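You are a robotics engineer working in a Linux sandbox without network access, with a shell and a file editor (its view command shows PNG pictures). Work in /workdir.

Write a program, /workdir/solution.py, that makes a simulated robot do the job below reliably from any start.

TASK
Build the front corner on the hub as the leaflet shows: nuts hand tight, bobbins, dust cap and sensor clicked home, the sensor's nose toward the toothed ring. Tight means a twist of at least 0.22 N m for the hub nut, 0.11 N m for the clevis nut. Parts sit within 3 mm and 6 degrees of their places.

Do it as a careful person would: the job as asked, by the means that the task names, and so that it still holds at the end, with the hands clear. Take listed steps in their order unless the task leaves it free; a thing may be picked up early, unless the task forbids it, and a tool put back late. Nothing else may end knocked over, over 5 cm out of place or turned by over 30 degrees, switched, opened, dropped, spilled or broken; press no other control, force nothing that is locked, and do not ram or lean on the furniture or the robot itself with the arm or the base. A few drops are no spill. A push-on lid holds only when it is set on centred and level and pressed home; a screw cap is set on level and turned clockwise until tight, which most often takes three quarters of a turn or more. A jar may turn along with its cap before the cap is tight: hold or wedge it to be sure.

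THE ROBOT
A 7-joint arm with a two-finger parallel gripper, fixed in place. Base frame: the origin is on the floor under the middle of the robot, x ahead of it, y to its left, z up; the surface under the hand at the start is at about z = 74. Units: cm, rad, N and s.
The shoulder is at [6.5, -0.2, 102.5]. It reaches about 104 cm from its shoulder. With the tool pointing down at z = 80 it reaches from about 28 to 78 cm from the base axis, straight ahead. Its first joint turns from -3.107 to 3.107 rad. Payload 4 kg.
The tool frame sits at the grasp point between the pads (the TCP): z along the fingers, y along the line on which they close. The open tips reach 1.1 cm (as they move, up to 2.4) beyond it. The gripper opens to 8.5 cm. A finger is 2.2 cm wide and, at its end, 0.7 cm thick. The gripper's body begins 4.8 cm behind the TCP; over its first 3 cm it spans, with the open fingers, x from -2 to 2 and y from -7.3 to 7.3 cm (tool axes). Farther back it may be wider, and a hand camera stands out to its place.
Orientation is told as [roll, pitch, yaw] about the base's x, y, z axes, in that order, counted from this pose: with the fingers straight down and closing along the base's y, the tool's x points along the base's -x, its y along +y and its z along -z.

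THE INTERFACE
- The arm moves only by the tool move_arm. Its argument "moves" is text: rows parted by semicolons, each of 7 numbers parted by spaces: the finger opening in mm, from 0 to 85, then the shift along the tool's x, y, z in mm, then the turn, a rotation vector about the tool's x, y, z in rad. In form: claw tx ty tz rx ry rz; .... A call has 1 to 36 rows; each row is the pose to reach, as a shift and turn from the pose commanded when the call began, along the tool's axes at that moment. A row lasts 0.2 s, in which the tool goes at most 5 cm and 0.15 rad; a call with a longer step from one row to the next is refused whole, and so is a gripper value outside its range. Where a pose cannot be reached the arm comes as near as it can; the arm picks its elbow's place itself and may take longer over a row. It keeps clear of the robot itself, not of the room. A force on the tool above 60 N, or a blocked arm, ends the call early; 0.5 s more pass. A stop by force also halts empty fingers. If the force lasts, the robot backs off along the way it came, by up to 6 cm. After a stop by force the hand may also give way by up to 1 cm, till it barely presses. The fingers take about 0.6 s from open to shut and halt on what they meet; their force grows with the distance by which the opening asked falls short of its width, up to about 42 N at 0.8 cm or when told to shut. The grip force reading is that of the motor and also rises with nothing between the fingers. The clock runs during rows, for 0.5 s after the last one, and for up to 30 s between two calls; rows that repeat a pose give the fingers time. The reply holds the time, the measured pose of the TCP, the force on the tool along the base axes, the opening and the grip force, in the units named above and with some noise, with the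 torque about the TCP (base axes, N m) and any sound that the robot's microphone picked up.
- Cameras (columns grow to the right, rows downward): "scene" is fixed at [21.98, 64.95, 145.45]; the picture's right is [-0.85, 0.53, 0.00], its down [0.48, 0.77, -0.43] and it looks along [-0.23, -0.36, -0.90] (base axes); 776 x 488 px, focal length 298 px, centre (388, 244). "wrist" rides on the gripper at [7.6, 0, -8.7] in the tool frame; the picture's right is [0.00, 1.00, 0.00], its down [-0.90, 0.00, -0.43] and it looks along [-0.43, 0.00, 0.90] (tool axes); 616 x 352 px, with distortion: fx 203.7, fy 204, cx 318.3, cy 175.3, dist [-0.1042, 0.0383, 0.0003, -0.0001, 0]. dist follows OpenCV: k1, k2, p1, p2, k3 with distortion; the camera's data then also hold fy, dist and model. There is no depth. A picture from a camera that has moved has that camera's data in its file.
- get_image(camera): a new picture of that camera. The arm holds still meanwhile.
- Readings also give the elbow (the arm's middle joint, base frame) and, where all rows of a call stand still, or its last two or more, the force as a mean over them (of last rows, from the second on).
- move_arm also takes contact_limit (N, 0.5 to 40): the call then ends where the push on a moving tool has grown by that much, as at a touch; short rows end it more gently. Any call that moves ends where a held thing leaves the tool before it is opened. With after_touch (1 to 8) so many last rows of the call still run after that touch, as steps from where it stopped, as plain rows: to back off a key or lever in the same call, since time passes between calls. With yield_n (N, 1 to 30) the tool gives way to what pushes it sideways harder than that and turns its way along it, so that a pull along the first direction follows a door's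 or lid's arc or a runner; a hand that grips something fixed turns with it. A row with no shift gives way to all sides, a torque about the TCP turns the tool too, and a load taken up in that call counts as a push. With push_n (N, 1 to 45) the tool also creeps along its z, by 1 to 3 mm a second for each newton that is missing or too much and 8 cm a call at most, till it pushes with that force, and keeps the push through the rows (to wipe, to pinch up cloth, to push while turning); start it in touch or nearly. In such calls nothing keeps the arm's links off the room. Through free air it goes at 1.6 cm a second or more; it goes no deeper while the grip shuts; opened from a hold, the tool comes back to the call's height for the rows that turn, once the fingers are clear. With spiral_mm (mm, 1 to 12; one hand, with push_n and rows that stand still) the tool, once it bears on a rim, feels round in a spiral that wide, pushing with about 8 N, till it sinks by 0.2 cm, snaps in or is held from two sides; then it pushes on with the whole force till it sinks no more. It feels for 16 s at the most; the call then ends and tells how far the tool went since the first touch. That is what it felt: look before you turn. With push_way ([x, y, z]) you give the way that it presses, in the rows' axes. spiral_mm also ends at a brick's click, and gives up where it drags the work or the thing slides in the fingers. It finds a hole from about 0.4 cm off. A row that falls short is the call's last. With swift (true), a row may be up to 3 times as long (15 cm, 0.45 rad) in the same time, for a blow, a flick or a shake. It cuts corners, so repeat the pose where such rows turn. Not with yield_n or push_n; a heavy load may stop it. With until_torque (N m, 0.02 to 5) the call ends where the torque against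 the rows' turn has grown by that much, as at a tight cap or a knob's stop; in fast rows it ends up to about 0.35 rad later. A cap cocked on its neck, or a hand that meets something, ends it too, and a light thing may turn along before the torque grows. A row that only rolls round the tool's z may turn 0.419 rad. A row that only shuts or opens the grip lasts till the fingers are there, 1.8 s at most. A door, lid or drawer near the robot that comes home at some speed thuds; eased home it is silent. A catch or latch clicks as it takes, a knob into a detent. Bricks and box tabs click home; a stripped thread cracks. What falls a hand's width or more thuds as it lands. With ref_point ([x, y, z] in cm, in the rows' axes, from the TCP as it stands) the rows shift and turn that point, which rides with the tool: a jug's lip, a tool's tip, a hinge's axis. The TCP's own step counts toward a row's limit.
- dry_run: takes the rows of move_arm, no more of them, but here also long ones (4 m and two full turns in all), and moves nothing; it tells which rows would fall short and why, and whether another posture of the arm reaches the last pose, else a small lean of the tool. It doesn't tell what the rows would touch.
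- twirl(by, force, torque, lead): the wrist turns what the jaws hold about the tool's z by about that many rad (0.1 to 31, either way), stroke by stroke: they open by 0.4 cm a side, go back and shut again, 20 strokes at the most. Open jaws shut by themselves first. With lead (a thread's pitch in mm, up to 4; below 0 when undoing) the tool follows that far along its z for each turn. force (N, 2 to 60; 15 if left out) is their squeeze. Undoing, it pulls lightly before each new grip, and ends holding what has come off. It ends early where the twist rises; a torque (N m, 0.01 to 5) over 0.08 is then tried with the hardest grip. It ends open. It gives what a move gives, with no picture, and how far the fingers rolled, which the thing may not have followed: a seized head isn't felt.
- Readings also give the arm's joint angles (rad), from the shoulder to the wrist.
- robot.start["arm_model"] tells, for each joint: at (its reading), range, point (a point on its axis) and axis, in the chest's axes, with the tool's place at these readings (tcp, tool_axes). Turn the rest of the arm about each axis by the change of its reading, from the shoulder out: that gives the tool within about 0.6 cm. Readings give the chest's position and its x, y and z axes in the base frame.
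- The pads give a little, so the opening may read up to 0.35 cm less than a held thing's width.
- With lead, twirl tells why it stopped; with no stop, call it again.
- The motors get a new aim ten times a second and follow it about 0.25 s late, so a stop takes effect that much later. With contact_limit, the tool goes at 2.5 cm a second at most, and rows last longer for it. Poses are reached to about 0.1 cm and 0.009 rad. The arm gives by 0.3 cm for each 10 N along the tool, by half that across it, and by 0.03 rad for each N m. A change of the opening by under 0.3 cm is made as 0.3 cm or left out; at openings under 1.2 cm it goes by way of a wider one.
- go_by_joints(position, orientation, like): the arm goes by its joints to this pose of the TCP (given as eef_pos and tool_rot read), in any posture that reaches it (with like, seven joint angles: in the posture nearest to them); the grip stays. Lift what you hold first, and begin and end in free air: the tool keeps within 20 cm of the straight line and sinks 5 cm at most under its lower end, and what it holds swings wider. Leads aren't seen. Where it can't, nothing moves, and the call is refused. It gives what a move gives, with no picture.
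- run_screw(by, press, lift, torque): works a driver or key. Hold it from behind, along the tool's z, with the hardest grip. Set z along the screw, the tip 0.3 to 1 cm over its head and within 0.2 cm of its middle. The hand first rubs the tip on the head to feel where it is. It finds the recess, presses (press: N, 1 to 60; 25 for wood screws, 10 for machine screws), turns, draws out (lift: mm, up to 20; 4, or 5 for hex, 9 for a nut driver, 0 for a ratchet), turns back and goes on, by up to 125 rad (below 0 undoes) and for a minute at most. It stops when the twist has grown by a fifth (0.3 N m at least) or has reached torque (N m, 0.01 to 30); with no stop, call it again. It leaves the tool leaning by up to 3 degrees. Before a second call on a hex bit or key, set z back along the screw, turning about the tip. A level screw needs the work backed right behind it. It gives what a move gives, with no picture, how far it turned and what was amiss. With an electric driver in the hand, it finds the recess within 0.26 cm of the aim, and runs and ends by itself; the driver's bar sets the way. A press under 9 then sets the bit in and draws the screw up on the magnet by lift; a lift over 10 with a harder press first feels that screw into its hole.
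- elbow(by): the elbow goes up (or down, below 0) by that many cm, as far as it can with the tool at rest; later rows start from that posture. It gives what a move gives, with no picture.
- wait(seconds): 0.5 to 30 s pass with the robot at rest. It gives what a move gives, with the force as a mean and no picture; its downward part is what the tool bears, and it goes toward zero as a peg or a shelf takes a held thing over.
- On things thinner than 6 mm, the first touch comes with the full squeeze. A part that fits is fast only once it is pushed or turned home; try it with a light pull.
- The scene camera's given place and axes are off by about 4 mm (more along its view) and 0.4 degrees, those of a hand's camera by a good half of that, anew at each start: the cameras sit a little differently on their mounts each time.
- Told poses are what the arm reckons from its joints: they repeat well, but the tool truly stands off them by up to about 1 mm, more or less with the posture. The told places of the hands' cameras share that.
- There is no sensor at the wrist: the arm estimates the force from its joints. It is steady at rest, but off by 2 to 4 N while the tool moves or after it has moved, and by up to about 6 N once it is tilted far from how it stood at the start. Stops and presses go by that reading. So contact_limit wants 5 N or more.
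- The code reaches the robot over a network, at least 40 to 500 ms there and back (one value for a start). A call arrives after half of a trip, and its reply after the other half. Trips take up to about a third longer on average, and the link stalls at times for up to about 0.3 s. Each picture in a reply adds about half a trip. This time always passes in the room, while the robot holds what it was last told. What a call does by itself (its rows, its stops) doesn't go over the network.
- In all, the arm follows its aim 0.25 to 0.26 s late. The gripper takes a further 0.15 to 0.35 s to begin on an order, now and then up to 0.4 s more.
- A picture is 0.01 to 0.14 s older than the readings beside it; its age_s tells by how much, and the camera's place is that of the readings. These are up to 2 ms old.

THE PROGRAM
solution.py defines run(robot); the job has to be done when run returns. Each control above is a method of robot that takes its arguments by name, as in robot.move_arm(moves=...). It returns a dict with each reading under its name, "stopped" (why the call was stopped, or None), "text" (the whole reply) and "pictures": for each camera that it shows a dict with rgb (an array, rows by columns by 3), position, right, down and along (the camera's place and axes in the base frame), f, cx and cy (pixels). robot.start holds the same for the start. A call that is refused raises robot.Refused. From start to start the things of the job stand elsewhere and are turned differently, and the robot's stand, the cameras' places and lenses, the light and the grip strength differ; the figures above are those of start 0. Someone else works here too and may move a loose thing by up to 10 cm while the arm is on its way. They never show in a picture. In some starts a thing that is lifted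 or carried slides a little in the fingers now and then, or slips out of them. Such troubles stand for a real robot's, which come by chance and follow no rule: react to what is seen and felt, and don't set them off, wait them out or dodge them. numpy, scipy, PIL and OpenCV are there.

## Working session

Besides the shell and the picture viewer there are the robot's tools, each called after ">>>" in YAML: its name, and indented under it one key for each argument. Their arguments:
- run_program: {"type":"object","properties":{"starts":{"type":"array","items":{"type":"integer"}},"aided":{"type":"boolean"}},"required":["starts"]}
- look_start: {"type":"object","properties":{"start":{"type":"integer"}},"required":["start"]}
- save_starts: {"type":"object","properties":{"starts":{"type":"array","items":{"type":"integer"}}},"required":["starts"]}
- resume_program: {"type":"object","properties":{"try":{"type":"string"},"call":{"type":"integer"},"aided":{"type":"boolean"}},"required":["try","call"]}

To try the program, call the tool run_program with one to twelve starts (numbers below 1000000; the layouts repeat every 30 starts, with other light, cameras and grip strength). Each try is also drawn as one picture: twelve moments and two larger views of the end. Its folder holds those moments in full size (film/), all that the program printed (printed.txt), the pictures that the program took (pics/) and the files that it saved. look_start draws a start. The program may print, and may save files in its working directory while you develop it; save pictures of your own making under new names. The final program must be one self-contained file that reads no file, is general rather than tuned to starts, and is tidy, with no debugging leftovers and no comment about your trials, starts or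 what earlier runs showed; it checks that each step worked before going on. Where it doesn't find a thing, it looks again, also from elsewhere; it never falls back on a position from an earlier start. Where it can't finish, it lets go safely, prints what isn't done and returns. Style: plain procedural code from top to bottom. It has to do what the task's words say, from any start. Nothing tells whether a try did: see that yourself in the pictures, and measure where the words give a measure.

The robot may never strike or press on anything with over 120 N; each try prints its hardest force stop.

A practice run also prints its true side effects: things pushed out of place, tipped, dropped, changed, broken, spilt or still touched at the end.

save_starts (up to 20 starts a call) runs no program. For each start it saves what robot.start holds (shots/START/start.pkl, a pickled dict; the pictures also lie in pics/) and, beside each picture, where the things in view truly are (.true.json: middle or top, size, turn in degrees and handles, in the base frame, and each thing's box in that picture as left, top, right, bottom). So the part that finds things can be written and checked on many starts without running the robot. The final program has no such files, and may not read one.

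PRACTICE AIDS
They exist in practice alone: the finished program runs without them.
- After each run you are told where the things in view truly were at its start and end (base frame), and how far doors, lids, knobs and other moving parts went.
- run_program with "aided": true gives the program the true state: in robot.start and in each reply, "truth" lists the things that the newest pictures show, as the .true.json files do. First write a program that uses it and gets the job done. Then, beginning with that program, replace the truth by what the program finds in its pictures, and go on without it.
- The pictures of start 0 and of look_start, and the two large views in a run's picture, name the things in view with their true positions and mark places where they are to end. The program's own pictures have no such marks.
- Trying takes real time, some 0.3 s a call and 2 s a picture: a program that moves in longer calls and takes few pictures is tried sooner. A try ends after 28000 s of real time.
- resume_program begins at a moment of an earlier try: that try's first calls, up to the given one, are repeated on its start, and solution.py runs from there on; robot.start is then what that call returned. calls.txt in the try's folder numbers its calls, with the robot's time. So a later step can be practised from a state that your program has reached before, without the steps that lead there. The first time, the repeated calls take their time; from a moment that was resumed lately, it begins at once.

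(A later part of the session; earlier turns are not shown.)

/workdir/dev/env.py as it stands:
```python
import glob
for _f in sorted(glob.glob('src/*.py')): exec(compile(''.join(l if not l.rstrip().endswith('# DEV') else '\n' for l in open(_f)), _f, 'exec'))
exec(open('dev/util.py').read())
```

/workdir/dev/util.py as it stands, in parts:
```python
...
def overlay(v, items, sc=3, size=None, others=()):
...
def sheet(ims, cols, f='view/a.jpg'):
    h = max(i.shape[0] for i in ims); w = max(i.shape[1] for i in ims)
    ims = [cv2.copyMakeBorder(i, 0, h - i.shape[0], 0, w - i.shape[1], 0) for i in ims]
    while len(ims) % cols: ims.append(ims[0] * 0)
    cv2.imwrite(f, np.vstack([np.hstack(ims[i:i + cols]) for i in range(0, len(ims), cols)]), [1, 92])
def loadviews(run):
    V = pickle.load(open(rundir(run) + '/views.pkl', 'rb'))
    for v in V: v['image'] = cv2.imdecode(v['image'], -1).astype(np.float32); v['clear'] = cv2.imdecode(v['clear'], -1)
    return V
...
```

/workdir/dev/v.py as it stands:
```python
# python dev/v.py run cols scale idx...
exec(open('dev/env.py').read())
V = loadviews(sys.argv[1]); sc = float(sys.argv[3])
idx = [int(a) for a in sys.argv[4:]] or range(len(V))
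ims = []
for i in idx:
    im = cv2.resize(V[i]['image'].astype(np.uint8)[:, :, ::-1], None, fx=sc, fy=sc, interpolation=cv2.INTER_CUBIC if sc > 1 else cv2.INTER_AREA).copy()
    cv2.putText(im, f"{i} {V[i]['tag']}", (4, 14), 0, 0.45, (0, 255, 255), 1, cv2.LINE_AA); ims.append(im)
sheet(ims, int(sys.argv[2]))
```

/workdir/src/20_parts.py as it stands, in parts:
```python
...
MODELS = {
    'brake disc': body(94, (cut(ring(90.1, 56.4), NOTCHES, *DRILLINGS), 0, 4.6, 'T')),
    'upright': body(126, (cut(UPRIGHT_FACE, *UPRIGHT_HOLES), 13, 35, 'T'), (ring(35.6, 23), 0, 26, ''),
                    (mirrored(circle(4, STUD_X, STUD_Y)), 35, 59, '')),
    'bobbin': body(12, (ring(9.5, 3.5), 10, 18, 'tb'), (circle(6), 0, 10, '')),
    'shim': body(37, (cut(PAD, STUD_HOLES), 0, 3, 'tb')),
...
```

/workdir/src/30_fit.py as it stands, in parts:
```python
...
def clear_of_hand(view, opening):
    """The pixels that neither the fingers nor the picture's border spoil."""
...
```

```bash
cd /workdir && cat dev/util.py dev/f.py && ./L 032 200 | sed -n 1,140p
```

```text
import pickle, sys, glob
np.set_printoptions(suppress=True, linewidth=200, precision=2)
NOM = np.eye(4); _s, _c = 0.43077, 0.90246
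NOM[:3, :3] = np.array([[0, 1, 0], [-_c, 0, -_s], [-_s, 0, _c]]).T; NOM[:3, 3] = (75.8, 0, -86.5)
def mkview(p, mount=None, off=0):
    T = np.eye(4); T[:3, :3] = Rotation.from_matrix(np.c_[p['right'], p['down'], p['along']]).as_matrix(); T[:3, 3] = np.array(p['position']) * 10 - off
    v = dict(told=T, tool=T @ inv(NOM), camera=T if mount is None else T @ mount, image=p['rgb'].astype(np.float32), focal=np.array([p['f'], p['fy']]), centre=np.array([p['cx'], p['cy']]), dist=np.array(p['dist']), tag=p.get('tag'), opening=p['width'] * 10)
    v['clear'] = clear_of_hand(v, p['width'] * 10)
    return v
def overlay(v, items, sc=3, size=None, others=()):
    px = [project(v, apply(T, m['points'][showing(m, T, v, others)])) for m, T in items]
    allp = np.vstack(px) if px and sum(map(len, px)) else np.array([[318., 175]])
    c = (allp.min(0) + allp.max(0)) / 2
    if size is None: size = ((allp.max(0) - allp.min(0) + 20) * sc).astype(int)
    if sc is None: sc = min(6, min(np.array(size) / (allp.max(0) - allp.min(0) + 24)))
    M = np.array([[sc, 0, size[0] / 2 - c[0] * sc], [0, sc, size[1] / 2 - c[1] * sc]])
    im = cv2.warpAffine(np.clip(v['image'], 0, 255).astype(np.uint8)[:, :, ::-1].copy(), M, tuple(int(s) for s in size), flags=cv2.INTER_CUBIC)
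    for k, q in enumerate(px):
        for u in q: cv2.circle(im, tuple(np.rint((u * sc + M[:, 2]) * 16).astype(int)), 10, ((0, 255, 0), (255, 255, 0), (255, 0, 255))[k % 3], -1, cv2.LINE_AA, 4)
    return im
def sheet(ims, cols, f='view/a.jpg'):
    h = max(i.shape[0] for i in ims); w = max(i.shape[1] for i in ims)
    ims = [cv2.copyMakeBorder(i, 0, h - i.shape[0], 0, w - i.shape[1], 0) for i in ims]
    while len(ims) % cols: ims.append(ims[0] * 0)
    cv2.imwrite(f, np.vstack([np.hstack(ims[i:i + cols]) for i in range(0, len(ims), cols)]), [1, 92])
def loadviews(run):
    V = pickle.load(open(rundir(run) + '/views.pkl', 'rb'))
    for v in V: v['image'] = cv2.imdecode(v['image'], -1).astype(np.float32); v['clear'] = cv2.imdecode(v['clear'], -1)
    return V
def dbg(*a): print(*a)
import re, json
KIND = {'floating brake disc': 'brake disc', 'seal ring': 'seal ring', 'wheel bearing': 'bearing', 'bearing spacer': 'spacer', 'front upright': 'upright', 'toothed speed ring': 'toothed ring', 'camber shim': 'shim', 'ball joint clevis': 'clevis', 'drive bobbin': 'bobbin', 'hub nut': 'hub nut', 'dust cap': 'dust cap', 'speed sensor': 'sensor', 'clevis nut': 'clevis nut'}
def hubof(run):
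    line = [l for l in open(rundir(run) + '/log.txt') if l.startswith('hub')][0]
    n = [float(x) for x in re.findall(r'-?\d+\.?\d*', line)]
    return flat(*n[:3], np.radians(n[3]))
def truth(s):
    out = {}
    for f in glob.glob(f'shots/{s % 30}/pics/*.true.json'):
        for t in json.load(open(f))['things']:
            out[(t['name'], tuple(t['centre']))] = t
    res = []
    for t in out.values():
        k = KIND.get(t['name'], t['name'])
        res.append((k, flat(t['centre'][0] * 10, t['centre'][1] * 10, t['foot_top_z'][0] * 10, np.radians(t['yaw'])) @ flat({'upright': -13, 'clevis': 15.4, 'sensor': 3.3}.get(k, 0))))
    return res

def rundir(run):
    return (glob.glob(f'runs/{run}') or sorted(glob.glob(f'runs/{run}*')))[-1]
SURVEYS = ['008_start0'] + [f'009_start{s}' for s in (3,5,8,9,10,11,23,24,25,27,28,29)]
# python dev/f.py run cols idx... : fits drawn on the pictures
exec(open('dev/env.py').read())
import os; os.path.exists('view/a.jpg') and os.remove('view/a.jpg')
V = loadviews(sys.argv[1]); ims = []; cols = int(sys.argv[2]); W = 1800 // max(cols, 2)
for i in [int(a) for a in sys.argv[3:]] or [i for i, v in enumerate(V) if v['fits']]:
    v = V[i]; items = [(MODELS.get(k, HUB), T) for k, T in v['fits']]
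    im = overlay(v, items, None if items else W / 500, (W, W * 2 // 3))
    cv2.putText(im, f"{i} {v['tag']}", (4, 14), 0, 0.45, (0, 255, 255), 1, cv2.LINE_AA); ims.append(im)
sheet(ims, cols)
runs/032_start0
  #184 t=329 restore<resumed p=49.6,-28.5,165.5 w=0.18 F=-0.1,-0.8,-0.9 M=0.04,-0.03,-0.06 o=45.3 g=0 q3=0.2 taken
== 7 seal ring: resume at call 184
    plan seal ring 4.3 lean 0.0 66
  #185 t=334 move<travel p=-224.1,-125.9,78.3 w=0.39 F=-1.2,-0.8,-0.7 M=-0.02,-0.13,0.02 o=66.3 g=0 q3=-0.0 
    close seal ring [(0.86, array([ 0.26, -0.91, -0.16,  0.  ,  0.  ,  0.  ]))]
    plan seal ring 1.1 lean 0.0 66
  #187 t=336 move<take p=-222.8,-126.6,58.1 w=0.40 F=-0.9,-0.2,0.5 M=-0.04,-0.04,0.14 o=66.3 g=0 q3=-0.0 
  #188 t=337 move<take p=-223.1,-126.6,45.2 w=0.40 F=-0.8,0.4,-0.1 M=-0.13,-0.09,-0.04 o=66.3 g=0 q3=-0.0 
  #189 t=338 lower<take p=-222.7,-126.7,22.6 w=0.39 F=-1.3,-0.8,0.2 M=-0.18,-0.24,-0.02 o=66.3 g=0 q3=0.0 
    miss [ 0.07  0.03 -0.35  2.92  6.16  1.72]
  #190 t=340 set_claw<take p=-222.7,-126.5,23.0 w=0.39 F=-1.5,-0.8,0.3 M=-0.16,-0.21,-0.08 o=42.0 g=3 q3=0.0 
  #191 t=342 move<take p=-222.7,-126.4,47.5 w=0.39 F=-0.1,-0.5,-2.1 M=-0.02,0.02,0.05 o=42.0 g=3 q3=-0.0 
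  #192 t=346 move<travel p=0.4,-0.9,200.4 w=0.09 F=-1.9,-0.5,-0.5 M=-0.04,-0.17,0.03 o=42.0 g=2 q3=0.2 
    held seal ring 0.98 [  0.47  -0.02  -1.08  13.84  31.38 -43.69] [ 0.28 -0.02 22.77]
      closely [ -0.09  -0.05  -0.25  -0.21  12.21 -22.36]
    base 0.98 [ 0.1  -0.17 -0.09  0.25]
    off [-0.52 -0.95 38.33  9.34 -5.09 22.06] cost 0.1
  #194 t=348 move<line_up p=-0.1,-0.1,174.5 w=0.07 F=-0.9,0.4,0.0 M=-0.06,-0.09,0.01 o=42.0 g=3 q3=0.2 
  #195 t=350 move<settle p=-0.5,0.4,161.8 w=0.07 F=-1.1,0.3,-0.4 M=-0.19,-0.02,-0.07 o=42.0 g=3 q3=0.2 
    miss [-0.35  0.5  -0.26  3.46  0.64 -1.01]
  #196 t=351 move<settle p=0.1,0.5,162.1 w=0.07 F=-0.7,-0.1,-0.3 M=-0.13,-0.01,0.03 o=42.0 g=3 q3=0.2 
    miss [ 0.16  0.12  0.04  4.32  0.12 -1.01]
    held seal ring 0.94 [  0.44  -0.    -1.    19.57  29.48 -51.95] [ 0.25 -0.   22.85]
      closely [ -0.1   -0.02  -0.22   0.1   12.57 -22.55]
    base 0.98 [-0.08 -0.15  0.06  0.35]
    off [ 0.29 -0.04 -0.13  4.78  0.21 -0.92] cost 0.1
  #198 t=355 lower<slide_on p=0.3,0.4,89.7 w=0.07 F=-0.9,0.5,-0.5 M=-0.21,0.00,0.01 o=48.3 g=24 q3=0.2 stopped in row 8: touch
    left 0.4
  #199 t=356 set_claw<let_go p=0.6,0.8,91.2 w=0.07 F=-0.2,-0.6,-0.3 M=-0.13,-0.06,0.01 o=58.8 g=0 q3=0.2 
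  #200 t=358 move<let_go p=0.6,0.2,118.7 w=0.07 F=-0.7,-0.7,-0.4 M=0.02,0.04,0.01 o=58.8 g=0 q3=0.2 
  #201 t=360 move<inspect p=0.2,0.4,165.9 w=0.07 F=-0.4,-0.6,-2.3 M=0.04,-0.04,0.02 o=58.8 g=0 q3=0.2 
RES seal ring 1.0 [ 0.04 -1.13 -1.28] lean 0.005 yaw 1.833
== 8 bearing: resume at call 202
    plan bearing 2.7 lean 0.0 71
  #203 t=364 move<travel p=48.0,-161.7,75.9 w=0.14 F=-0.6,0.2,-0.1 M=-0.27,0.07,0.08 o=71.7 g=0 q3=0.2 
    close bearing [(0.92, array([-0.3 , -0.7 ,  0.08, -0.  ,  0.  , -0.  ]))]
    plan bearing 1.0 lean 0.0 71
  #205 t=366 move<take p=48.2,-162.6,56.3 w=0.15 F=-0.6,0.2,0.5 M=-0.08,-0.05,0.01 o=71.7 g=0 q3=0.1 
  #206 t=367 move<take p=48.4,-161.8,43.3 w=0.15 F=-0.1,-0.4,-0.8 M=-0.11,0.08,-0.07 o=71.7 g=0 q3=0.1 
  #207 t=368 lower<take p=48.4,-162.2,20.9 w=0.15 F=-1.0,0.1,0.1 M=-0.22,-0.18,-0.09 o=71.7 g=0 q3=0.1 
    miss [ 0.19 -0.09 -0.2   1.06 -2.88  1.97]
  #208 t=370 set_claw<take p=48.3,-162.2,20.9 w=0.15 F=-1.1,0.1,0.3 M=-0.23,-0.18,-0.09 o=54.9 g=41 q3=0.1 
  #209 t=372 move<take p=48.3,-161.9,45.8 w=0.15 F=-1.1,0.2,-3.1 M=-0.13,-0.16,0.09 o=54.9 g=41 q3=0.2 
  #210 t=376 move<travel p=-0.0,-0.0,199.7 w=0.09 F=0.0,0.1,-2.2 M=-0.21,0.13,0.03 o=54.9 g=42 q3=0.2 
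    held bearing 1.0 [ 0.22 -0.08 -0.58  0.62  1.87 -0.  ] [ 0.2  -0.08 21.57]
      closely [ 0.05 -0.08 -0.39  0.24 -1.61  0.  ]
    base 0.99 [ 0.18 -0.12 -0.12 -0.22]
    off [-0.11  0.31 40.1   0.04 -1.54  2.16] cost 0.0
  #212 t=378 move<line_up p=0.5,-0.8,172.1 w=0.09 F=0.5,0.8,-0.4 M=-0.33,0.12,0.09 o=54.9 g=41 q3=0.2 
  #213 t=380 move<settle p=0.3,0.0,159.7 w=0.09 F=0.0,1.0,-1.4 M=-0.34,0.10,0.05 o=54.9 g=41 q3=0.2 
    miss [ 0.2   0.1   0.11  0.02 -1.57  2.11]
    held bearing 0.97 [ 0.1  -0.03 -0.41 -3.66 -0.15  0.  ] [ 0.08 -0.03 21.73]
      closely [-0.02 -0.05 -0.27 -1.46 -2.45 -0.03]
    base 0.98 [-0.01 -0.26 -0.04 -0.16]
    off [ 0.42 -0.02 -0.08 -1.55 -2.63  2.07] cost 0.0
  #215 t=383 lower<slide_on p=0.2,-0.6,87.9 w=0.09 F=-0.2,0.2,-0.9 M=-0.34,0.06,0.10 o=54.9 g=42 q3=0.2 
    left -1.0
  #216 t=385 set_claw<let_go p=0.1,-0.2,87.9 w=0.08 F=-0.6,0.8,-0.1 M=-0.30,-0.01,0.03 o=63.3 g=0 q3=0.2 
  #217 t=387 move<let_go p=0.2,0.3,115.9 w=0.08 F=-0.9,0.6,-2.7 M=-0.20,-0.06,-0.03 o=63.3 g=0 q3=0.2 
  #218 t=388 move<inspect p=0.4,-0.2,165.4 w=0.08 F=-0.8,-0.5,-1.1 M=0.02,-0.01,-0.05 o=63.3 g=0 q3=0.2 
RES bearing 1.0 [-0.25 -0.06 -0.  ] lean 0.007 yaw 0.785
== 9 spacer: resume at call 219
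    plan spacer 5.2 lean 0.0 54.7
  #220 t=393 move<travel p=-65.3,-142.4,79.7 w=-0.12 F=-0.4,-1.1,-0.6 M=-0.08,0.08,0.05 o=55.2 g=0 q3=0.1 
    close spacer [(0.78, array([ 0.09, -0.03,  0.06, -0.  ,  0.  , -0.  ]))]
    plan spacer 3.7 lean 0.0 54.7
  #222 t=395 move<take p=-65.5,-142.5,59.5 w=-0.12 F=-0.4,-0.3,-0.2 M=-0.07,-0.04,0.07 o=55.2 g=0 q3=0.1 
  #223 t=396 move<take p=-65.6,-141.7,47.0 w=-0.12 F=0.1,-0.1,-0.0 M=-0.06,0.07,0.04 o=55.2 g=0 q3=0.1 
  #224 t=398 lower<take p=-65.5,-141.8,24.2 w=-0.12 F=0.1,0.3,0.5 M=-0.30,0.08,0.15 o=55.2 g=0 q3=0.1 
    miss [ 0.26  0.21 -0.41 -3.94  2.51  2.01]
  #225 t=399 set_claw<take p=-65.4,-141.8,24.2 w=-0.12 F=0.2,0.2,0.6 M=-0.30,0.10,0.15 o=37.5 g=42 q3=0.1 
  #226 t=401 move<take p=-65.6,-142.1,49.3 w=-0.12 F=-0.1,0.6,-3.2 M=-0.21,0.16,0.02 o=37.5 g=42 q3=0.1 
  #227 t=405 move<travel p=0.2,0.5,199.8 w=0.09 F=0.2,-0.9,-1.6 M=0.02,-0.01,0.12 o=37.5 g=42 q3=0.2 
    held spacer 0.96 [ -0.87  -0.13   0.88 -11.5   -0.33  -0.01] [-0.98 -0.13 25.43]
      closely [-0.63 -0.14  0.56 -4.2   2.98  0.12]
    base 0.99 [ 0.22 -0.29 -0.24 -0.01]
    off [   0.04    0.03   36.47    2.87   -2.6  -522.77] cost 2.9
  #229 t=408 move<line_up p=0.3,-0.3,175.0 w=0.62 F=-0.5,0.4,-0.3 M=-0.19,0.05,0.04 o=37.5 g=42 q3=0.1 
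  #230 t=409 move<settle p=-0.7,1.0,163.4 w=0.62 F=-0.1,0.6,0.8 M=-0.06,0.15,0.07 o=37.5 g=42 q3=0.1 
    miss [-0.05  0.82  0.07  3.54  3.    1.19]
  #231 t=411 move<settle p=0.1,0.8,163.6 w=0.62 F=-0.6,0.8,0.3 M=-0.21,0.00,-0.03 o=37.5 g=42 q3=0.1 
    miss [ 0.57  0.04  0.27  0.55 -6.    1.21]
  #232 t=412 move<settle p=0.0,-0.1,162.9 w=0.61 F=-0.4,0.5,0.0 M=-0.21,0.02,0.05 o=37.5 g=42 q3=0.1 
    miss [-0.26 -0.78 -0.42 -8.46 -0.96 -7.79]
    held spacer 0.92 [-0.79 -0.07  0.73  4.   -0.74  0.01] [-0.9  -0.07 25.28]
      closely [-0.58 -0.06  0.44  1.07  1.92 -0.02]
    base 0.97 [ 0.12 -0.09 -0.09  0.25]
    off [-0.24 -0.94 -0.45 -9.51  4.31 -7.93] cost 2.8
  #234 t=414 move<settle p=-0.8,0.9,163.5 w=0.62 F=-0.8,-0.4,0.5 M=0.04,-0.06,0.03 o=37.5 g=42 q3=0.1 
    miss [-0.13  0.66  0.14  2.47  8.27  1.08]
  #235 t=415 move<settle p=-0.6,0.6,163.1 w=0.62 F=-0.3,-0.3,-0.1 M=-0.13,0.04,0.10 o=37.5 g=42 q3=0.1 
    miss [ 0.02  0.26 -0.26 -1.52 -1.73  1.09]
    held spacer 0.92 [-0.84 -0.06  0.78  5.5   0.7  -0.01] [-0.95 -0.06 25.34]
      closely [-0.6  -0.04  0.46  1.31  3.48 -0.04]
    base 0.98 [ 0.33 -0.18 -0.03 -0.27]
    off [-0.05  0.45 -0.34  0.03 -1.49  1.63] cost 2.9
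  #237 t=419 lower<slide_on p=-0.2,0.3,99.5 w=0.62 F=-0.8,-0.4,1.9 M=-0.06,-0.13,-0.05 o=37.5 g=42 q3=0.1 stopped in row 7: touch
    left 0.1
  #238 t=420 set_claw<let_go p=-0.2,0.3,99.5 w=0.62 F=-0.7,-0.3,1.3 M=-0.05,-0.12,-0.04 o=46.8 g=0 q3=0.1 
  #239 t=422 move<let_go p=-0.0,0.2,127.1 w=0.62 F=-0.8,-0.4,-1.5 M=-0.11,-0.08,0.06 o=46.8 g=0 q3=0.1 
  #240 t=423 move<inspect p=-0.3,0.4,165.4 w=0.62 F=-1.4,1.1,-0.6 M=-0.26,-0.15,0.01 o=46.8 g=0 q3=0.1 
RES spacer 0.86 [0.05 0.1  1.07] lean 0.024 yaw 1.311
== 10 upright: resume at call 241
    plan upright 8.8 lean 0.27 85
  #242 t=429 move<travel p=350.6,187.5,90.8 w=0.80 F=-0.2,-0.6,0.8 M=-0.08,-0.02,-0.08 o=85.2 g=0 q3=0.0 
    close upright [(0.51, array([ 0.03, -0.17, -0.14, -0.  , -0.  ,  0.  ])), (0.02, array([-65.07, 137.61,  -0.32,   0.  ,   0.  ,  -2.68]))]
    plan upright 4.7 lean 0.27 85
  #244 t=431 move<take p=350.5,187.0,70.4 w=0.80 F=-0.8,0.4,0.4 M=-0.28,-0.16,0.01 o=85.2 g=0 q3=0.0 
  #245 t=432 move<take p=351.0,187.0,57.3 w=0.80 F=-0.5,0.2,0.0 M=-0.36,-0.05,0.03 o=85.2 g=0 q3=0.0 
  #246 t=434 lower<take p=350.3,186.6,35.1 w=0.80 F=-1.3,0.4,0.9 M=-0.20,-0.13,-0.03 o=85.2 g=0 q3=0.0 
    miss [-0.37 -0.03 -0.15  3.37  1.9  -0.11]
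  #247 t=435 set_claw<take p=350.9,186.6,34.9 w=0.80 F=-2.1,-0.8,0.9 M=-0.28,-0.19,0.02 o=71.1 g=42 q3=0.0 
  #248 t=438 move<take p=350.2,187.0,60.5 w=0.80 F=-0.4,0.5,-6.7 M=-0.26,0.02,-0.09 o=71.1 g=41 q3=0.0 
  #249 t=443 move<travel p=3.2,-2.1,200.1 w=0.88 F=1.5,-1.1,-5.9 M=0.09,0.21,0.09 o=71.1 g=41 q3=-0.1 
    held upright 0.7 [-0.   -0.18  0.9   1.45  4.09 -3.45] [-6.16 -0.18 35.77]
      closely [ 0.01  0.09 -0.01 -3.24 -3.71 -5.47]
    base 1.0 [ 0.09  0.19 -0.22  0.05]
    off [-0.16 -0.22 27.22 -2.39  0.56  3.33] cost 1.9
  #251 t=445 move<line_up p=3.4,-1.5,185.4 w=0.88 F=-0.2,-0.5,-5.8 M=-0.18,0.14,-0.09 o=71.1 g=41 q3=-0.1 
  #252 t=447 move<settle p=3.3,-1.0,173.3 w=0.88 F=0.6,-0.2,-4.2 M=-0.16,0.01,-0.11 o=71.1 g=41 q3=-0.1 
    miss [ 0.74  0.46  0.43 -2.41  0.54  3.3 ]
  #253 t=448 move<settle p=3.4,-1.9,173.1 w=0.87 F=0.2,-0.5,-5.3 M=-0.07,-0.10,0.07 o=71.1 g=41 q3=-0.1 
    miss [-0.39 -0.84  0.38  2.43 -6.15 -5.87]
  #254 t=449 move<settle p=3.3,-1.2,173.1 w=0.88 F=0.5,-0.2,-5.9 M=-0.18,0.18,0.11 o=71.1 g=42 q3=-0.1 
    miss [ 0.5   0.42 -0.45  5.56  1.64  3.02]
    held upright 0.75 [ 0.15 -0.68  3.6  15.27 28.75 -1.56] [-6.01 -0.68 38.47]
    base 0.95 [ 0.25 -0.04 -0.18  0.25]
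    off [-0.14  1.39 -8.07 32.04 28.28  4.  ] cost 1.7
  #256 t=451 move<settle p=3.1,-2.2,176.2 w=0.88 F=0.7,0.3,-4.8 M=-0.24,0.14,0.05 o=71.1 g=42 q3=-0.1 
    miss [-0.16  0.02 -0.54  1.26  0.11  3.89]
    held upright 0.75 [-0.03 -0.02  0.07  1.4   1.32  0.39] [-6.04 -0.69 38.54]
      closely [-0.02  0.    0.05  0.89  1.19  0.23]
    base 0.98 [ 0.07 -0.16 -0.28 -0.28]
    off [ 0.11  0.01 -0.65  2.18  1.31  4.43] cost 1.7
  #258 t=455 lower<slide_on p=2.7,-2.2,112.2 w=0.88 F=-1.7,-1.0,-3.5 M=-0.01,-0.08,0.00 o=71.1 g=42 q3=-0.1 stopped in row 8: touch
    left 11.6
  #259 t=456 lower<slide_on p=0.5,-1.2,110.3 w=0.87 F=-3.6,0.9,-6.4 M=0.11,-0.06,-0.04 o=70.8 g=41 q3=-0.1 stopped in row 2: touch
    left 9.7
  #260 t=474 slide_on<fit_part p=-2.2,0.6,103.0 w=0.80 F=2.9,-5.7,1.9 M=0.11,-0.08,0.02 o=70.8 g=39 q3=-0.1 the tool went since the first touch: [0.03, 0.11, 0.02]
```

```bash
cd /workdir && cat dev/c.py && python3 - <<'E'
exec(open('dev/env.py').read())
V=loadviews('032')
for i,v in enumerate(V): print(i,v['tag'],[k for k,_ in v['fits']], end=' | ')
E
python3 dev/v.py 032 1 3 15
```

```text
# python dev/c.py run cols scale x0 y0 x1 y1 idx...   (crops)
exec(open('dev/env.py').read())
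V = loadviews(sys.argv[1]); sc = float(sys.argv[3]); x0, y0, x1, y1 = map(int, sys.argv[4:8])
idx = [int(a) for a in sys.argv[8:]] or range(len(V))
ims = []
for i in idx:
    im = cv2.resize(V[i]['image'].astype(np.uint8)[y0:y1, x0:x1, ::-1], None, fx=sc, fy=sc, interpolation=cv2.INTER_CUBIC).copy()
    cv2.putText(im, f"{i} {V[i]['tag']}", (4, 14), 0, 0.45, (0, 255, 255), 1, cv2.LINE_AA); ims.append(im)
sheet(ims, int(sys.argv[2]))
0 look_closely<take ['seal ring'] | 1 line_up<fit_part ['seal ring', 'hub'] | 2 line_up<fit_part ['seal ring', 'hub'] | 3 inspect<fit_part ['seal ring'] | 4 look_closely<take ['bearing'] | 5 line_up<fit_part ['bearing', 'hub'] | 6 line_up<fit_part ['bearing', 'hub'] | 7 inspect<fit_part ['bearing'] | 8 look_closely<take ['spacer'] | 9 line_up<fit_part ['spacer', 'hub'] | 10 line_up<fit_part ['spacer', 'hub'] | 11 line_up<fit_part ['spacer', 'hub'] | 12 inspect<fit_part ['spacer'] | 13 look_closely<take ['upright'] | 14 line_up<fit_part ['upright', 'hub'] | 15 line_up<fit_part ['upright', 'hub'] | 16 line_up<fit_part ['upright', 'hub'] | 17 line_up<fit_part ['upright', 'hub'] | 18 line_up<fit_part ['upright', 'hub'] | 19 inspect<fit_part ['upright'] | 20 look_closely<take ['bearing'] | 21 line_up<fit_part ['bearing', 'hub'] | 22 line_up<fit_part ['bearing', 'hub'] | 23 line_up<fit_part ['bearing', 'hub'] | 24 inspect<fit_part ['bearing'] | 25 look_closely<take ['toothed ring'] | 26 line_up<fit_part ['toothed ring', 'hub'] | 27 line_up<fit_part ['toothed ring', 'hub'] | 28 line_up<fit_part ['toothed ring', 'hub'] | 29 inspect<fit_part ['toothed ring'] | 30 look_closely<take ['hub nut'] | 31 line_up<fit_part ['hub nut', 'hub'] | 32 line_up<fit_part ['hub nut', 'hub'] | 33 inspect<fit_part ['hub nut'] | 34 look_closely<take ['dust cap'] | 35 line_up<fit_part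 ['dust cap', 'hub'] | 36 line_up<fit_part ['dust cap', 'hub'] | 37 line_up<fit_part ['dust cap', 'hub'] | 38 inspect<fit_part ['dust cap'] | 39 look_closely<take ['sensor'] | 40 line_up<fit_part ['sensor', 'upright'] | 41 line_up<fit_part ['sensor', 'upright'] | 42 inspect<fit_part ['sensor'] | 43 look_closely<take ['shim'] | 44 line_up<fit_part ['shim', 'upright'] | 45 line_up<fit_part ['shim', 'upright'] | 46 line_up<fit_part ['shim', 'upright'] | 47 line_up<fit_part ['shim', 'upright'] | 48 inspect<fit_part ['shim'] | 49 look_closely<take ['clevis'] | 50 line_up<fit_part ['clevis', 'upright'] | 51 line_up<fit_part ['clevis', 'upright'] | 52 inspect<fit_part ['clevis'] | 53 look_closely<take ['clevis nut'] | 54 line_up<fit_part ['clevis nut', 'upright'] | 55 line_up<fit_part ['clevis nut', 'upright'] | 56 inspect<fit_part ['clevis nut'] | 57 look_closely<take ['clevis nut'] | 58 line_up<fit_part ['clevis nut', 'upright'] | 59 line_up<fit_part ['clevis nut', 'upright'] | 60 inspect<fit_part ['clevis nut'] | 
```

View /workdir/view/a.jpg

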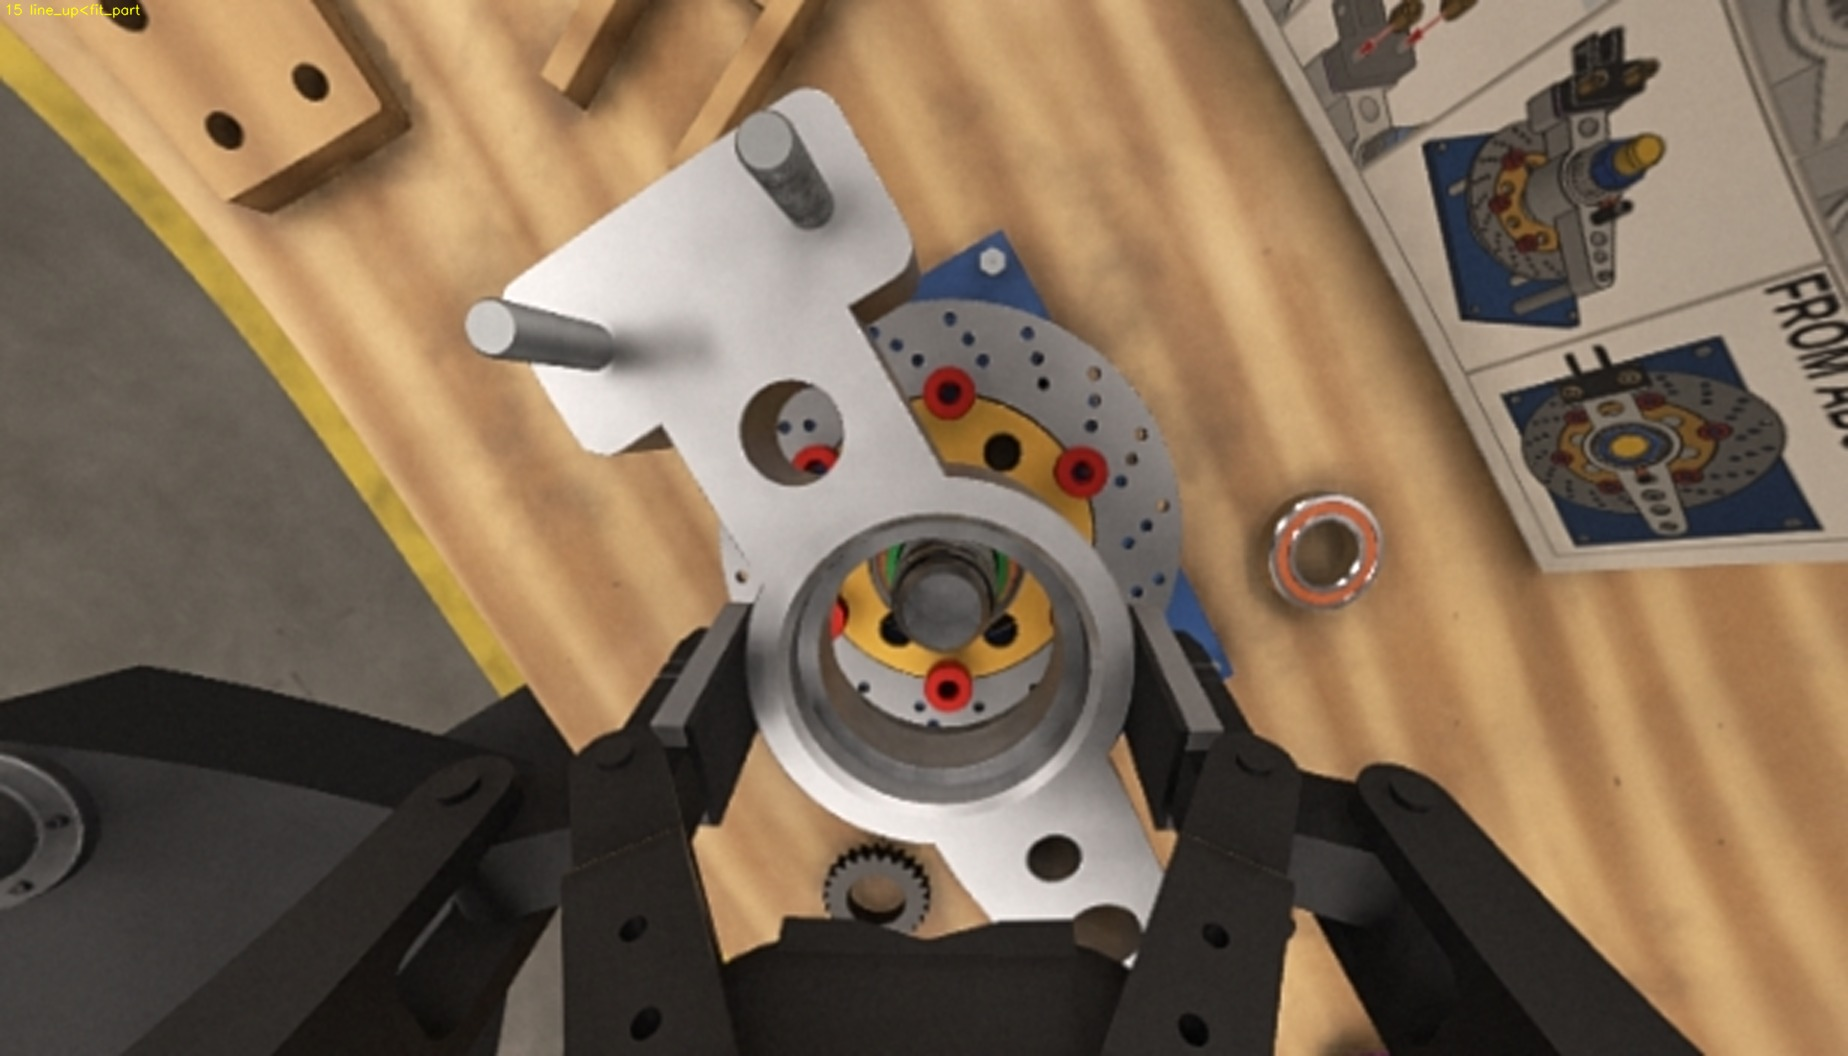

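```bash
cd /workdir && cat dev/dims.py | head -80; python3 - <<'E'
exec(open('dev/env.py').read())
V=loadviews('032')
ims=[overlay(V[i],[(MODELS['upright'],V[i]['fits'][0][1])],None,(900,900)) for i in (14,19)]
sheet(ims,2)
E
```

```text
for f in ('src/00_head.py','src/10_shapes.py','src/30_fit.py','dev/util.py'): exec(open(f).read())
R=np.radians
DEF={
'hub':(dict(x0=-87,x1=133,hy=80,zp=8,rc=55.5,rn=6.3,Rn=56,rh=7.5,Rh=40,zc=42,Rp=73,rp=6,zq=37,rk=21,zk=47,rt=11,zt=126),
  lambda d:(140,(box(d['x0'],d['x1'],-d['hy'],d['hy']),0,d['zp'],'t'),(circle(48),8,25,''),(repeated(circle(d['rp'],d['Rp']),3),8,d['zq'],'t'),
   (cut(circle(d['rc']),repeated(circle(d['rn'],d['Rn']),6,PI/6),repeated(circle(d['rh'],d['Rh']),6)),37,d['zc'],'t'),(circle(d['rk']),42,d['zk'],'t'),(circle(15),47,115,''),(circle(d['rt']),115,d['zt'],'T'),(circle(8,109),8,96,''))),
'disc':(dict(ro=90,ri=56.3,rn=6.3,Rn=56,rh=2.3,R1=69.5,R2=76.5,R3=83.5,a1=0,a2=8.2,a3=16.9,h=5),
  lambda d:(94,(cut(ring(d['ro'],d['ri']),repeated(circle(d['rn'],d['Rn']),6,PI/6),*[repeated(circle(d['rh'],d['R%d'%k]),18,d['a%d'%k]/100) for k in (1,2,3)]),0,d['h'],'T'))),
'upright':(dict(rb=35.5,ri=29.3,x1=44.5,r1=5.2,x2=66.5,r2=7.7,x3=86.3,r3=6.3,x4=109,r4=5.4,x5=-49.8,r5=8.7,rt=13,p0=-96.8,p1=-62.6,py=34,w=19,xa=38,h=36,sx=-80,sy=22.3,sr=3.8,sh=59),
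  lambda d:(126,(cut(joined(circle(d['rb']),box(-70,d['xa']+.5,-d['w'],d['w']),taper(d['xa'],d['w'],d['x4'],d['rt']),circle(d['rt'],d['x4']),box(d['p0'],d['p1'],-d['py'],d['py'],6)),circle(d['ri']),*[circle(d['r%d'%k],d['x%d'%k]) for k in range(1,6)]),12,d['h'],'T'),(mirrored(circle(d['sr'],d['sx'],d['sy'])),36,d['sh'],'t'))),
'seal':(dict(ro=25,ri=15.5,h=7),lambda d:(28,(ring(d['ro'],d['ri']),1,d['h'],'tb'))),
'bearing':(dict(ro=27.5,ri=15.5,a=24,b=19,h=13),lambda d:(30,(ring(d['ro'],d['ri']),0,12.5,'t'),(ring(d['a'],d['b']),12,d['h'],'T'))),
'spacer':(dict(ro=19.5,ri=15.5,h=14),lambda d:(22,(ring(d['ro'],d['ri']),0,d['h'],'tb'))),
'toothed':(dict(ro=28,rr=25,ri=15.5,h=10),lambda d:(31,(cut(gear(d['rr'],d['ro'],24),circle(d['ri'])),0,d['h'],'t'))),
'hubnut':(dict(f=41,ri=14.5,h=12),lambda d:(27,(cut(hexagon(d['f']),circle(d['ri'])),0,d['h'],'T'))),
'cap':(dict(r=16,h=12),lambda d:(19,(circle(d['r']),0,d['h'],'tb'),(circle(14),12,14,'t'))),
'sensor':(dict(r=8,h=35,nx=-14,ny=4,nz=26),lambda d:(18,(circle(d['r']),12,d['h'],'tb'),(box(d['nx'],0,-d['ny'],d['ny']),18,d['nz'],'t'))),
'shim':(dict(x=15,y=33,c=5,r=4.5,hy=22.3,h=3),lambda d:(37,(cut(box(-d['x'],d['x'],-d['y'],d['y'],d['c']),mirrored(circle(d['r'],0,d['hy']))),0,d['h'],'T'))),
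'nut':(dict(f=14,ri=4.3,h=11),lambda d:(11,(cut(hexagon(d['f']),circle(d['ri'])),0,d['h'],'T'))),
'clevis':(dict(x=15,y=33,c=5,r=4.5,hy=22.3,h=12,f=-45.5,a=8,b=15,w=-19),lambda d:(50,(cut(joined(box(-d['x'],d['x'],-d['y'],d['y'],d['c']),mirrored(box(d['f'],0,d['a'],d['b'],1.5)),box(d['w'],0,-12,12)),mirrored(circle(d['r'],0,d['hy']))),0,d['h'],'t'))),
'bobbin':(dict(r=9.5,ri=3.5,h=18),lambda d:(12,(ring(d['r'],d['ri']),10,d['h'],'t'))),
}
D={k:dict(v[0]) for k,v in DEF.items()}
def build(k): return body(*DEF[k][1](D[k]))
runs=[]
for f in ('runs/005_start14/pics.pkl','runs/006_start19/pics.pkl'):
    P=pickle.load(open(f,'rb')); off=np.mean([np.array(p['position'])*10-p['tp']-p['tR']@NOM[:3,3] for p in P],0); print('off',off)
    runs.append([mkview(p,off=off) for p in P])
mount=[pose((0,2,-8)),pose()]
def at(x,y,z,yaw,dx=0): return flat(x,y,z,R(yaw))@flat(dx)
OBJ=[['hub',0,at(410,338,740,-45),range(6)],['disc',0,at(228,583,756,-37),range(6,12)],['seal',0,at(189,406,740,0),range(18,24)],['bearing',0,at(210,306,740,0),range(24,30)],
['toothed',0,at(426,137,740,-84),range(30,36)],['hubnut',0,at(503,42,740,-59),range(36,42)],['cap',0,at(508,156,740,0),range(42,48)],['sensor',0,at(566,105,745,-65,3),range(48,54)],['spacer',0,at(572,240,740,0),range(54,60)],
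['shim',0,at(648,127,752,30),range(60,66)],['nut',0,at(589,-43,740,-6),range(66,72)],['clevis',0,at(774,-44,740,-119,15),range(72,78)],['upright',0,at(778,108,740,-73,-12.5),[80,81]],
['hub',1,at(366,436,740,-45),[0,1,2,3,10,11,12,13]],['upright',1,at(608,269,740,-49,-12.5),[14,15,16]],['sensor',1,at(513,201,745,-45,3),[14,15,17]],['shim',1,at(605,126,752,50),[14,15,18]]]
M={k:build(k) for k in DEF}
used=sorted({(o[1],i) for o in OBJ for i in o[3]}); pert={u:np.zeros(6) for u in used}
lens=np.zeros((2,3))
def setcams():
    for r,i in used:
        v=runs[r][i]; v['camera']=nudged(v['told']@mount[r],pert[r,i]); v['clear']=clear_of_hand(v,v['opening'])
        v['focal']=np.array([203.7,204])*(1+lens[r,0]); v['centre']=np.array([318.3,175.3])+lens[r,1:]
setcams()
for o in OBJ:
    o[2],q=fit(M[o[0]],o[2],[runs[o[1]][i] for i in o[3]],[5,5,0,0,0,.05],search=10 if o[0]=='hub' else 4); print(o[0],o[2][:3,3],round(q,2),end='; ')
idx={}
def col(k,n): 
    if k not in idx: idx[k]=np.arange(n)+sum(len(v) for v in idx.values())
    return idx[k]
for r in (0,1): col(('m',r),6); col(('l',r),3)
for u in used: col(u,6)
for j,o in enumerate(OBJ): col(('o',j),3)
for k in D: col(k,len(D[k]))
N=sum(len(v) for v in idx.values())
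for it,search in enumerate([10,10,8,8,6,6,6,4,4,4,4,2.5,2.5,2.5,1.5,1.5,1.5,1.5]):
    H=np.zeros((N,N)); g=np.zeros(N); Q={}
    for j,(k,r,T,ii) in enumerate(OBJ):
        m=M[k]; disp=[]
        for name in D[k]:
            d2=dict(D[k]); d2[name]+=0.02; L2=DEF[k][1](d2)[1:]; dv=np.zeros((len(m['points']),3))
            for l,(a,b) in enumerate(zip(m['layers'],L2)):
                s=m['layer']==l
                if not s.any(): continue
                x,y,z=m['points'][s].T; n=m['normals'][s]
                sl=(a[0](x+.02*n[:,0],y+.02*n[:,1])-a[0](x,y))/.02
                dv[s]=-((b[0](x,y)-a[0](x,y))/.02/np.maximum(sl,.5))[:,None]*n+np.outer(np.isclose(z,a[2])*(b[2]-a[2])/.02,UP)
            disp.append(dv@T[:3,:3].T)
        for i in ii:
            v=runs[r][i]; c=showing(m,T,v)
            if len(c)<10: continue
            pts,off,cl,rate=edge_offsets(m,T,v,c,search)
            w=np.sqrt(cl/(1+(off/(.25*search))**2))/.6; Q.setdefault((j,k),[]).append(((abs(off)<.8)&(cl>.15)).mean())
            C=v['camera']; Jc=-np.c_[rate,np.cross(pts-C[:3,3],rate)]
            px=project(v,pts); rates=np.stack([project(v,pts+.1*a)-px for a in np.eye(3)],2)/.1
            ac=np.array([np.linalg.lstsq(a.T,b,rcond=None)[0] for a,b in zip(rates,rate)]) if it>12 else px*0
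            J=np.c_[Jc[:,:3]@C[:3,:3],Jc[:,3:]@C[:3,:3],(ac*(px-v['centre'])).sum(1),ac,Jc,rate[:,:2],np.cross(pts-T[:3,3],rate)[:,2],np.stack([(rate*dv[c]).sum(1) for dv in disp],1)]*w[:,None]
            cc=np.r_[idx['m',r],idx['l',r],idx[r,i],idx['o',j],idx[k]]
            H[np.ix_(cc,cc)]+=J.T@J; g[cc]+=J.T@(off*w)
    pr=np.full(N,1e-3); cur=np.zeros(N)
    for u in used: pr[idx[u]]=1/np.array([.3,.3,.3,.001,.001,.001])**2*(1000 if it<9 else 1); cur[idx[u]]=pert[u]
    for k in D: pr[idx[k]]=(1e5 if it<(3 if k=='hub' else 7) else 1); cur[idx[k]]=[D[k][n]-DEF[k][0][n] for n in D[k]]
```

View /workdir/view/a.jpg

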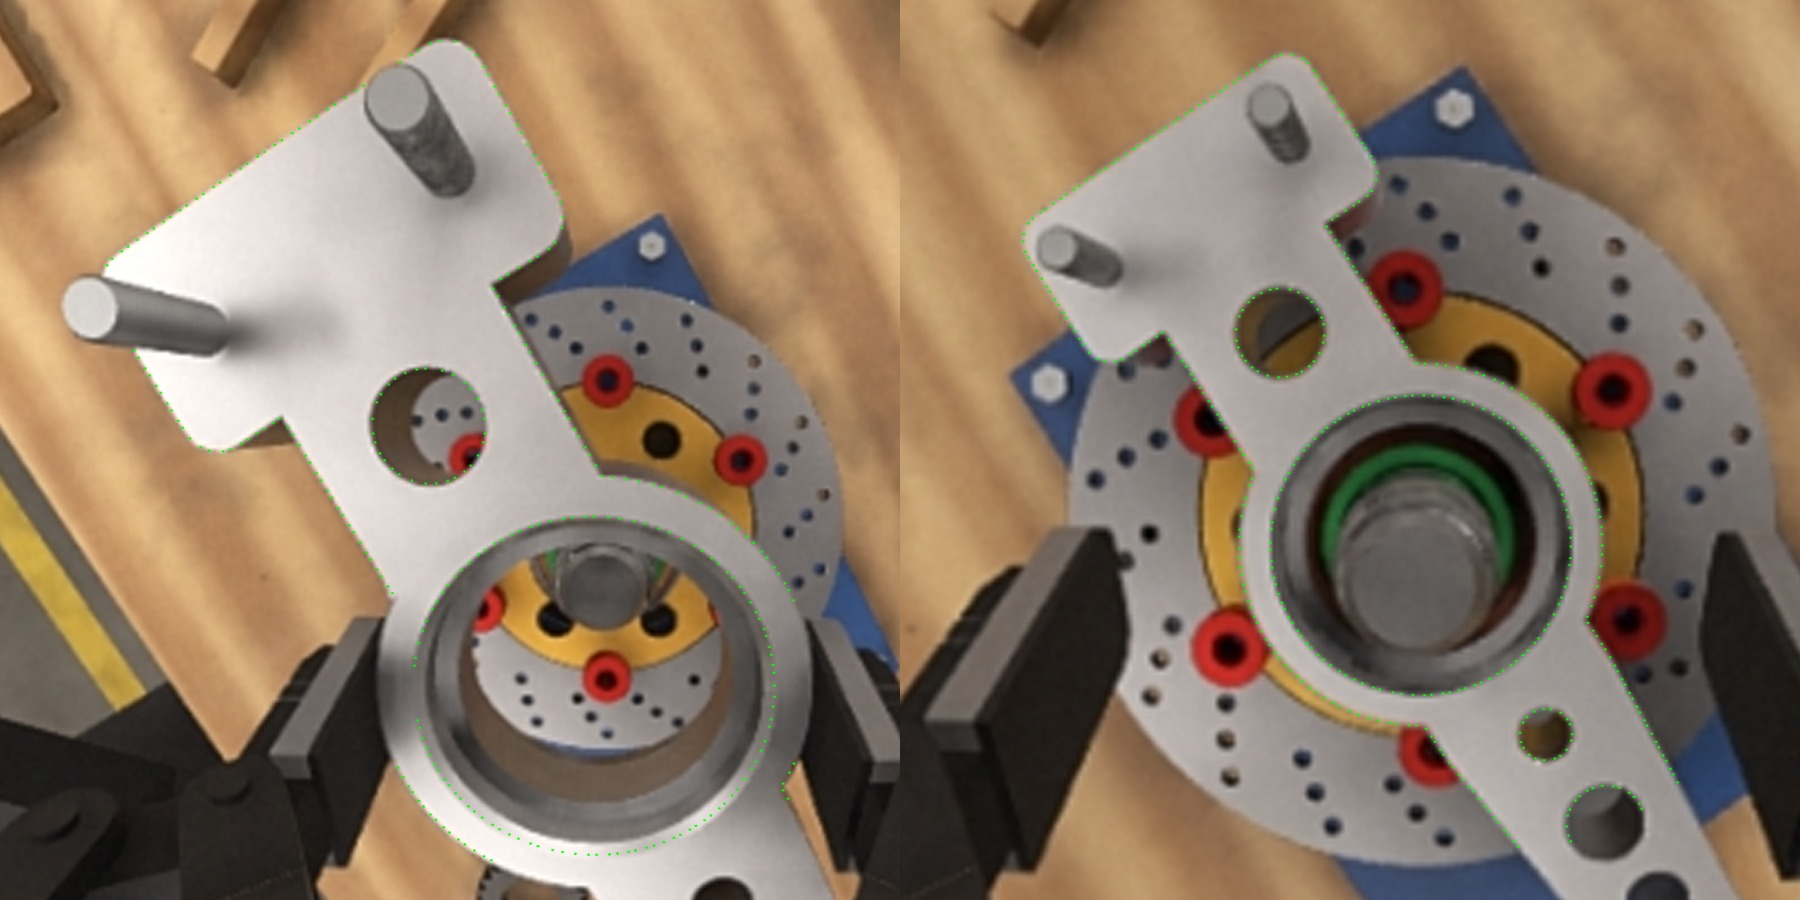

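```bash
cd /workdir && python3 - <<'E'
exec(open('dev/env.py').read())
V=loadviews('032')
ims=[]
for i in (14,19,41,55):
    v=V[i]; im=v['image'].astype(np.uint8)[:,:,::-1].copy()
    im=(255*(im/255.)**0.6).astype(np.uint8)
    im=cv2.resize(im,None,fx=1.5,fy=1.5,interpolation=cv2.INTER_CUBIC)
    m=cv2.resize(clear_of_hand(v,v['opening']),None,fx=1.5,fy=1.5,interpolation=cv2.INTER_NEAREST)
    cv2.drawContours(im,cv2.findContours(m,cv2.RETR_LIST,cv2.CHAIN_APPROX_NONE)[0],-1,(0,255,0),1)
    ims.append(im)
sheet(ims,2)
E
```

```text
(no output)
```

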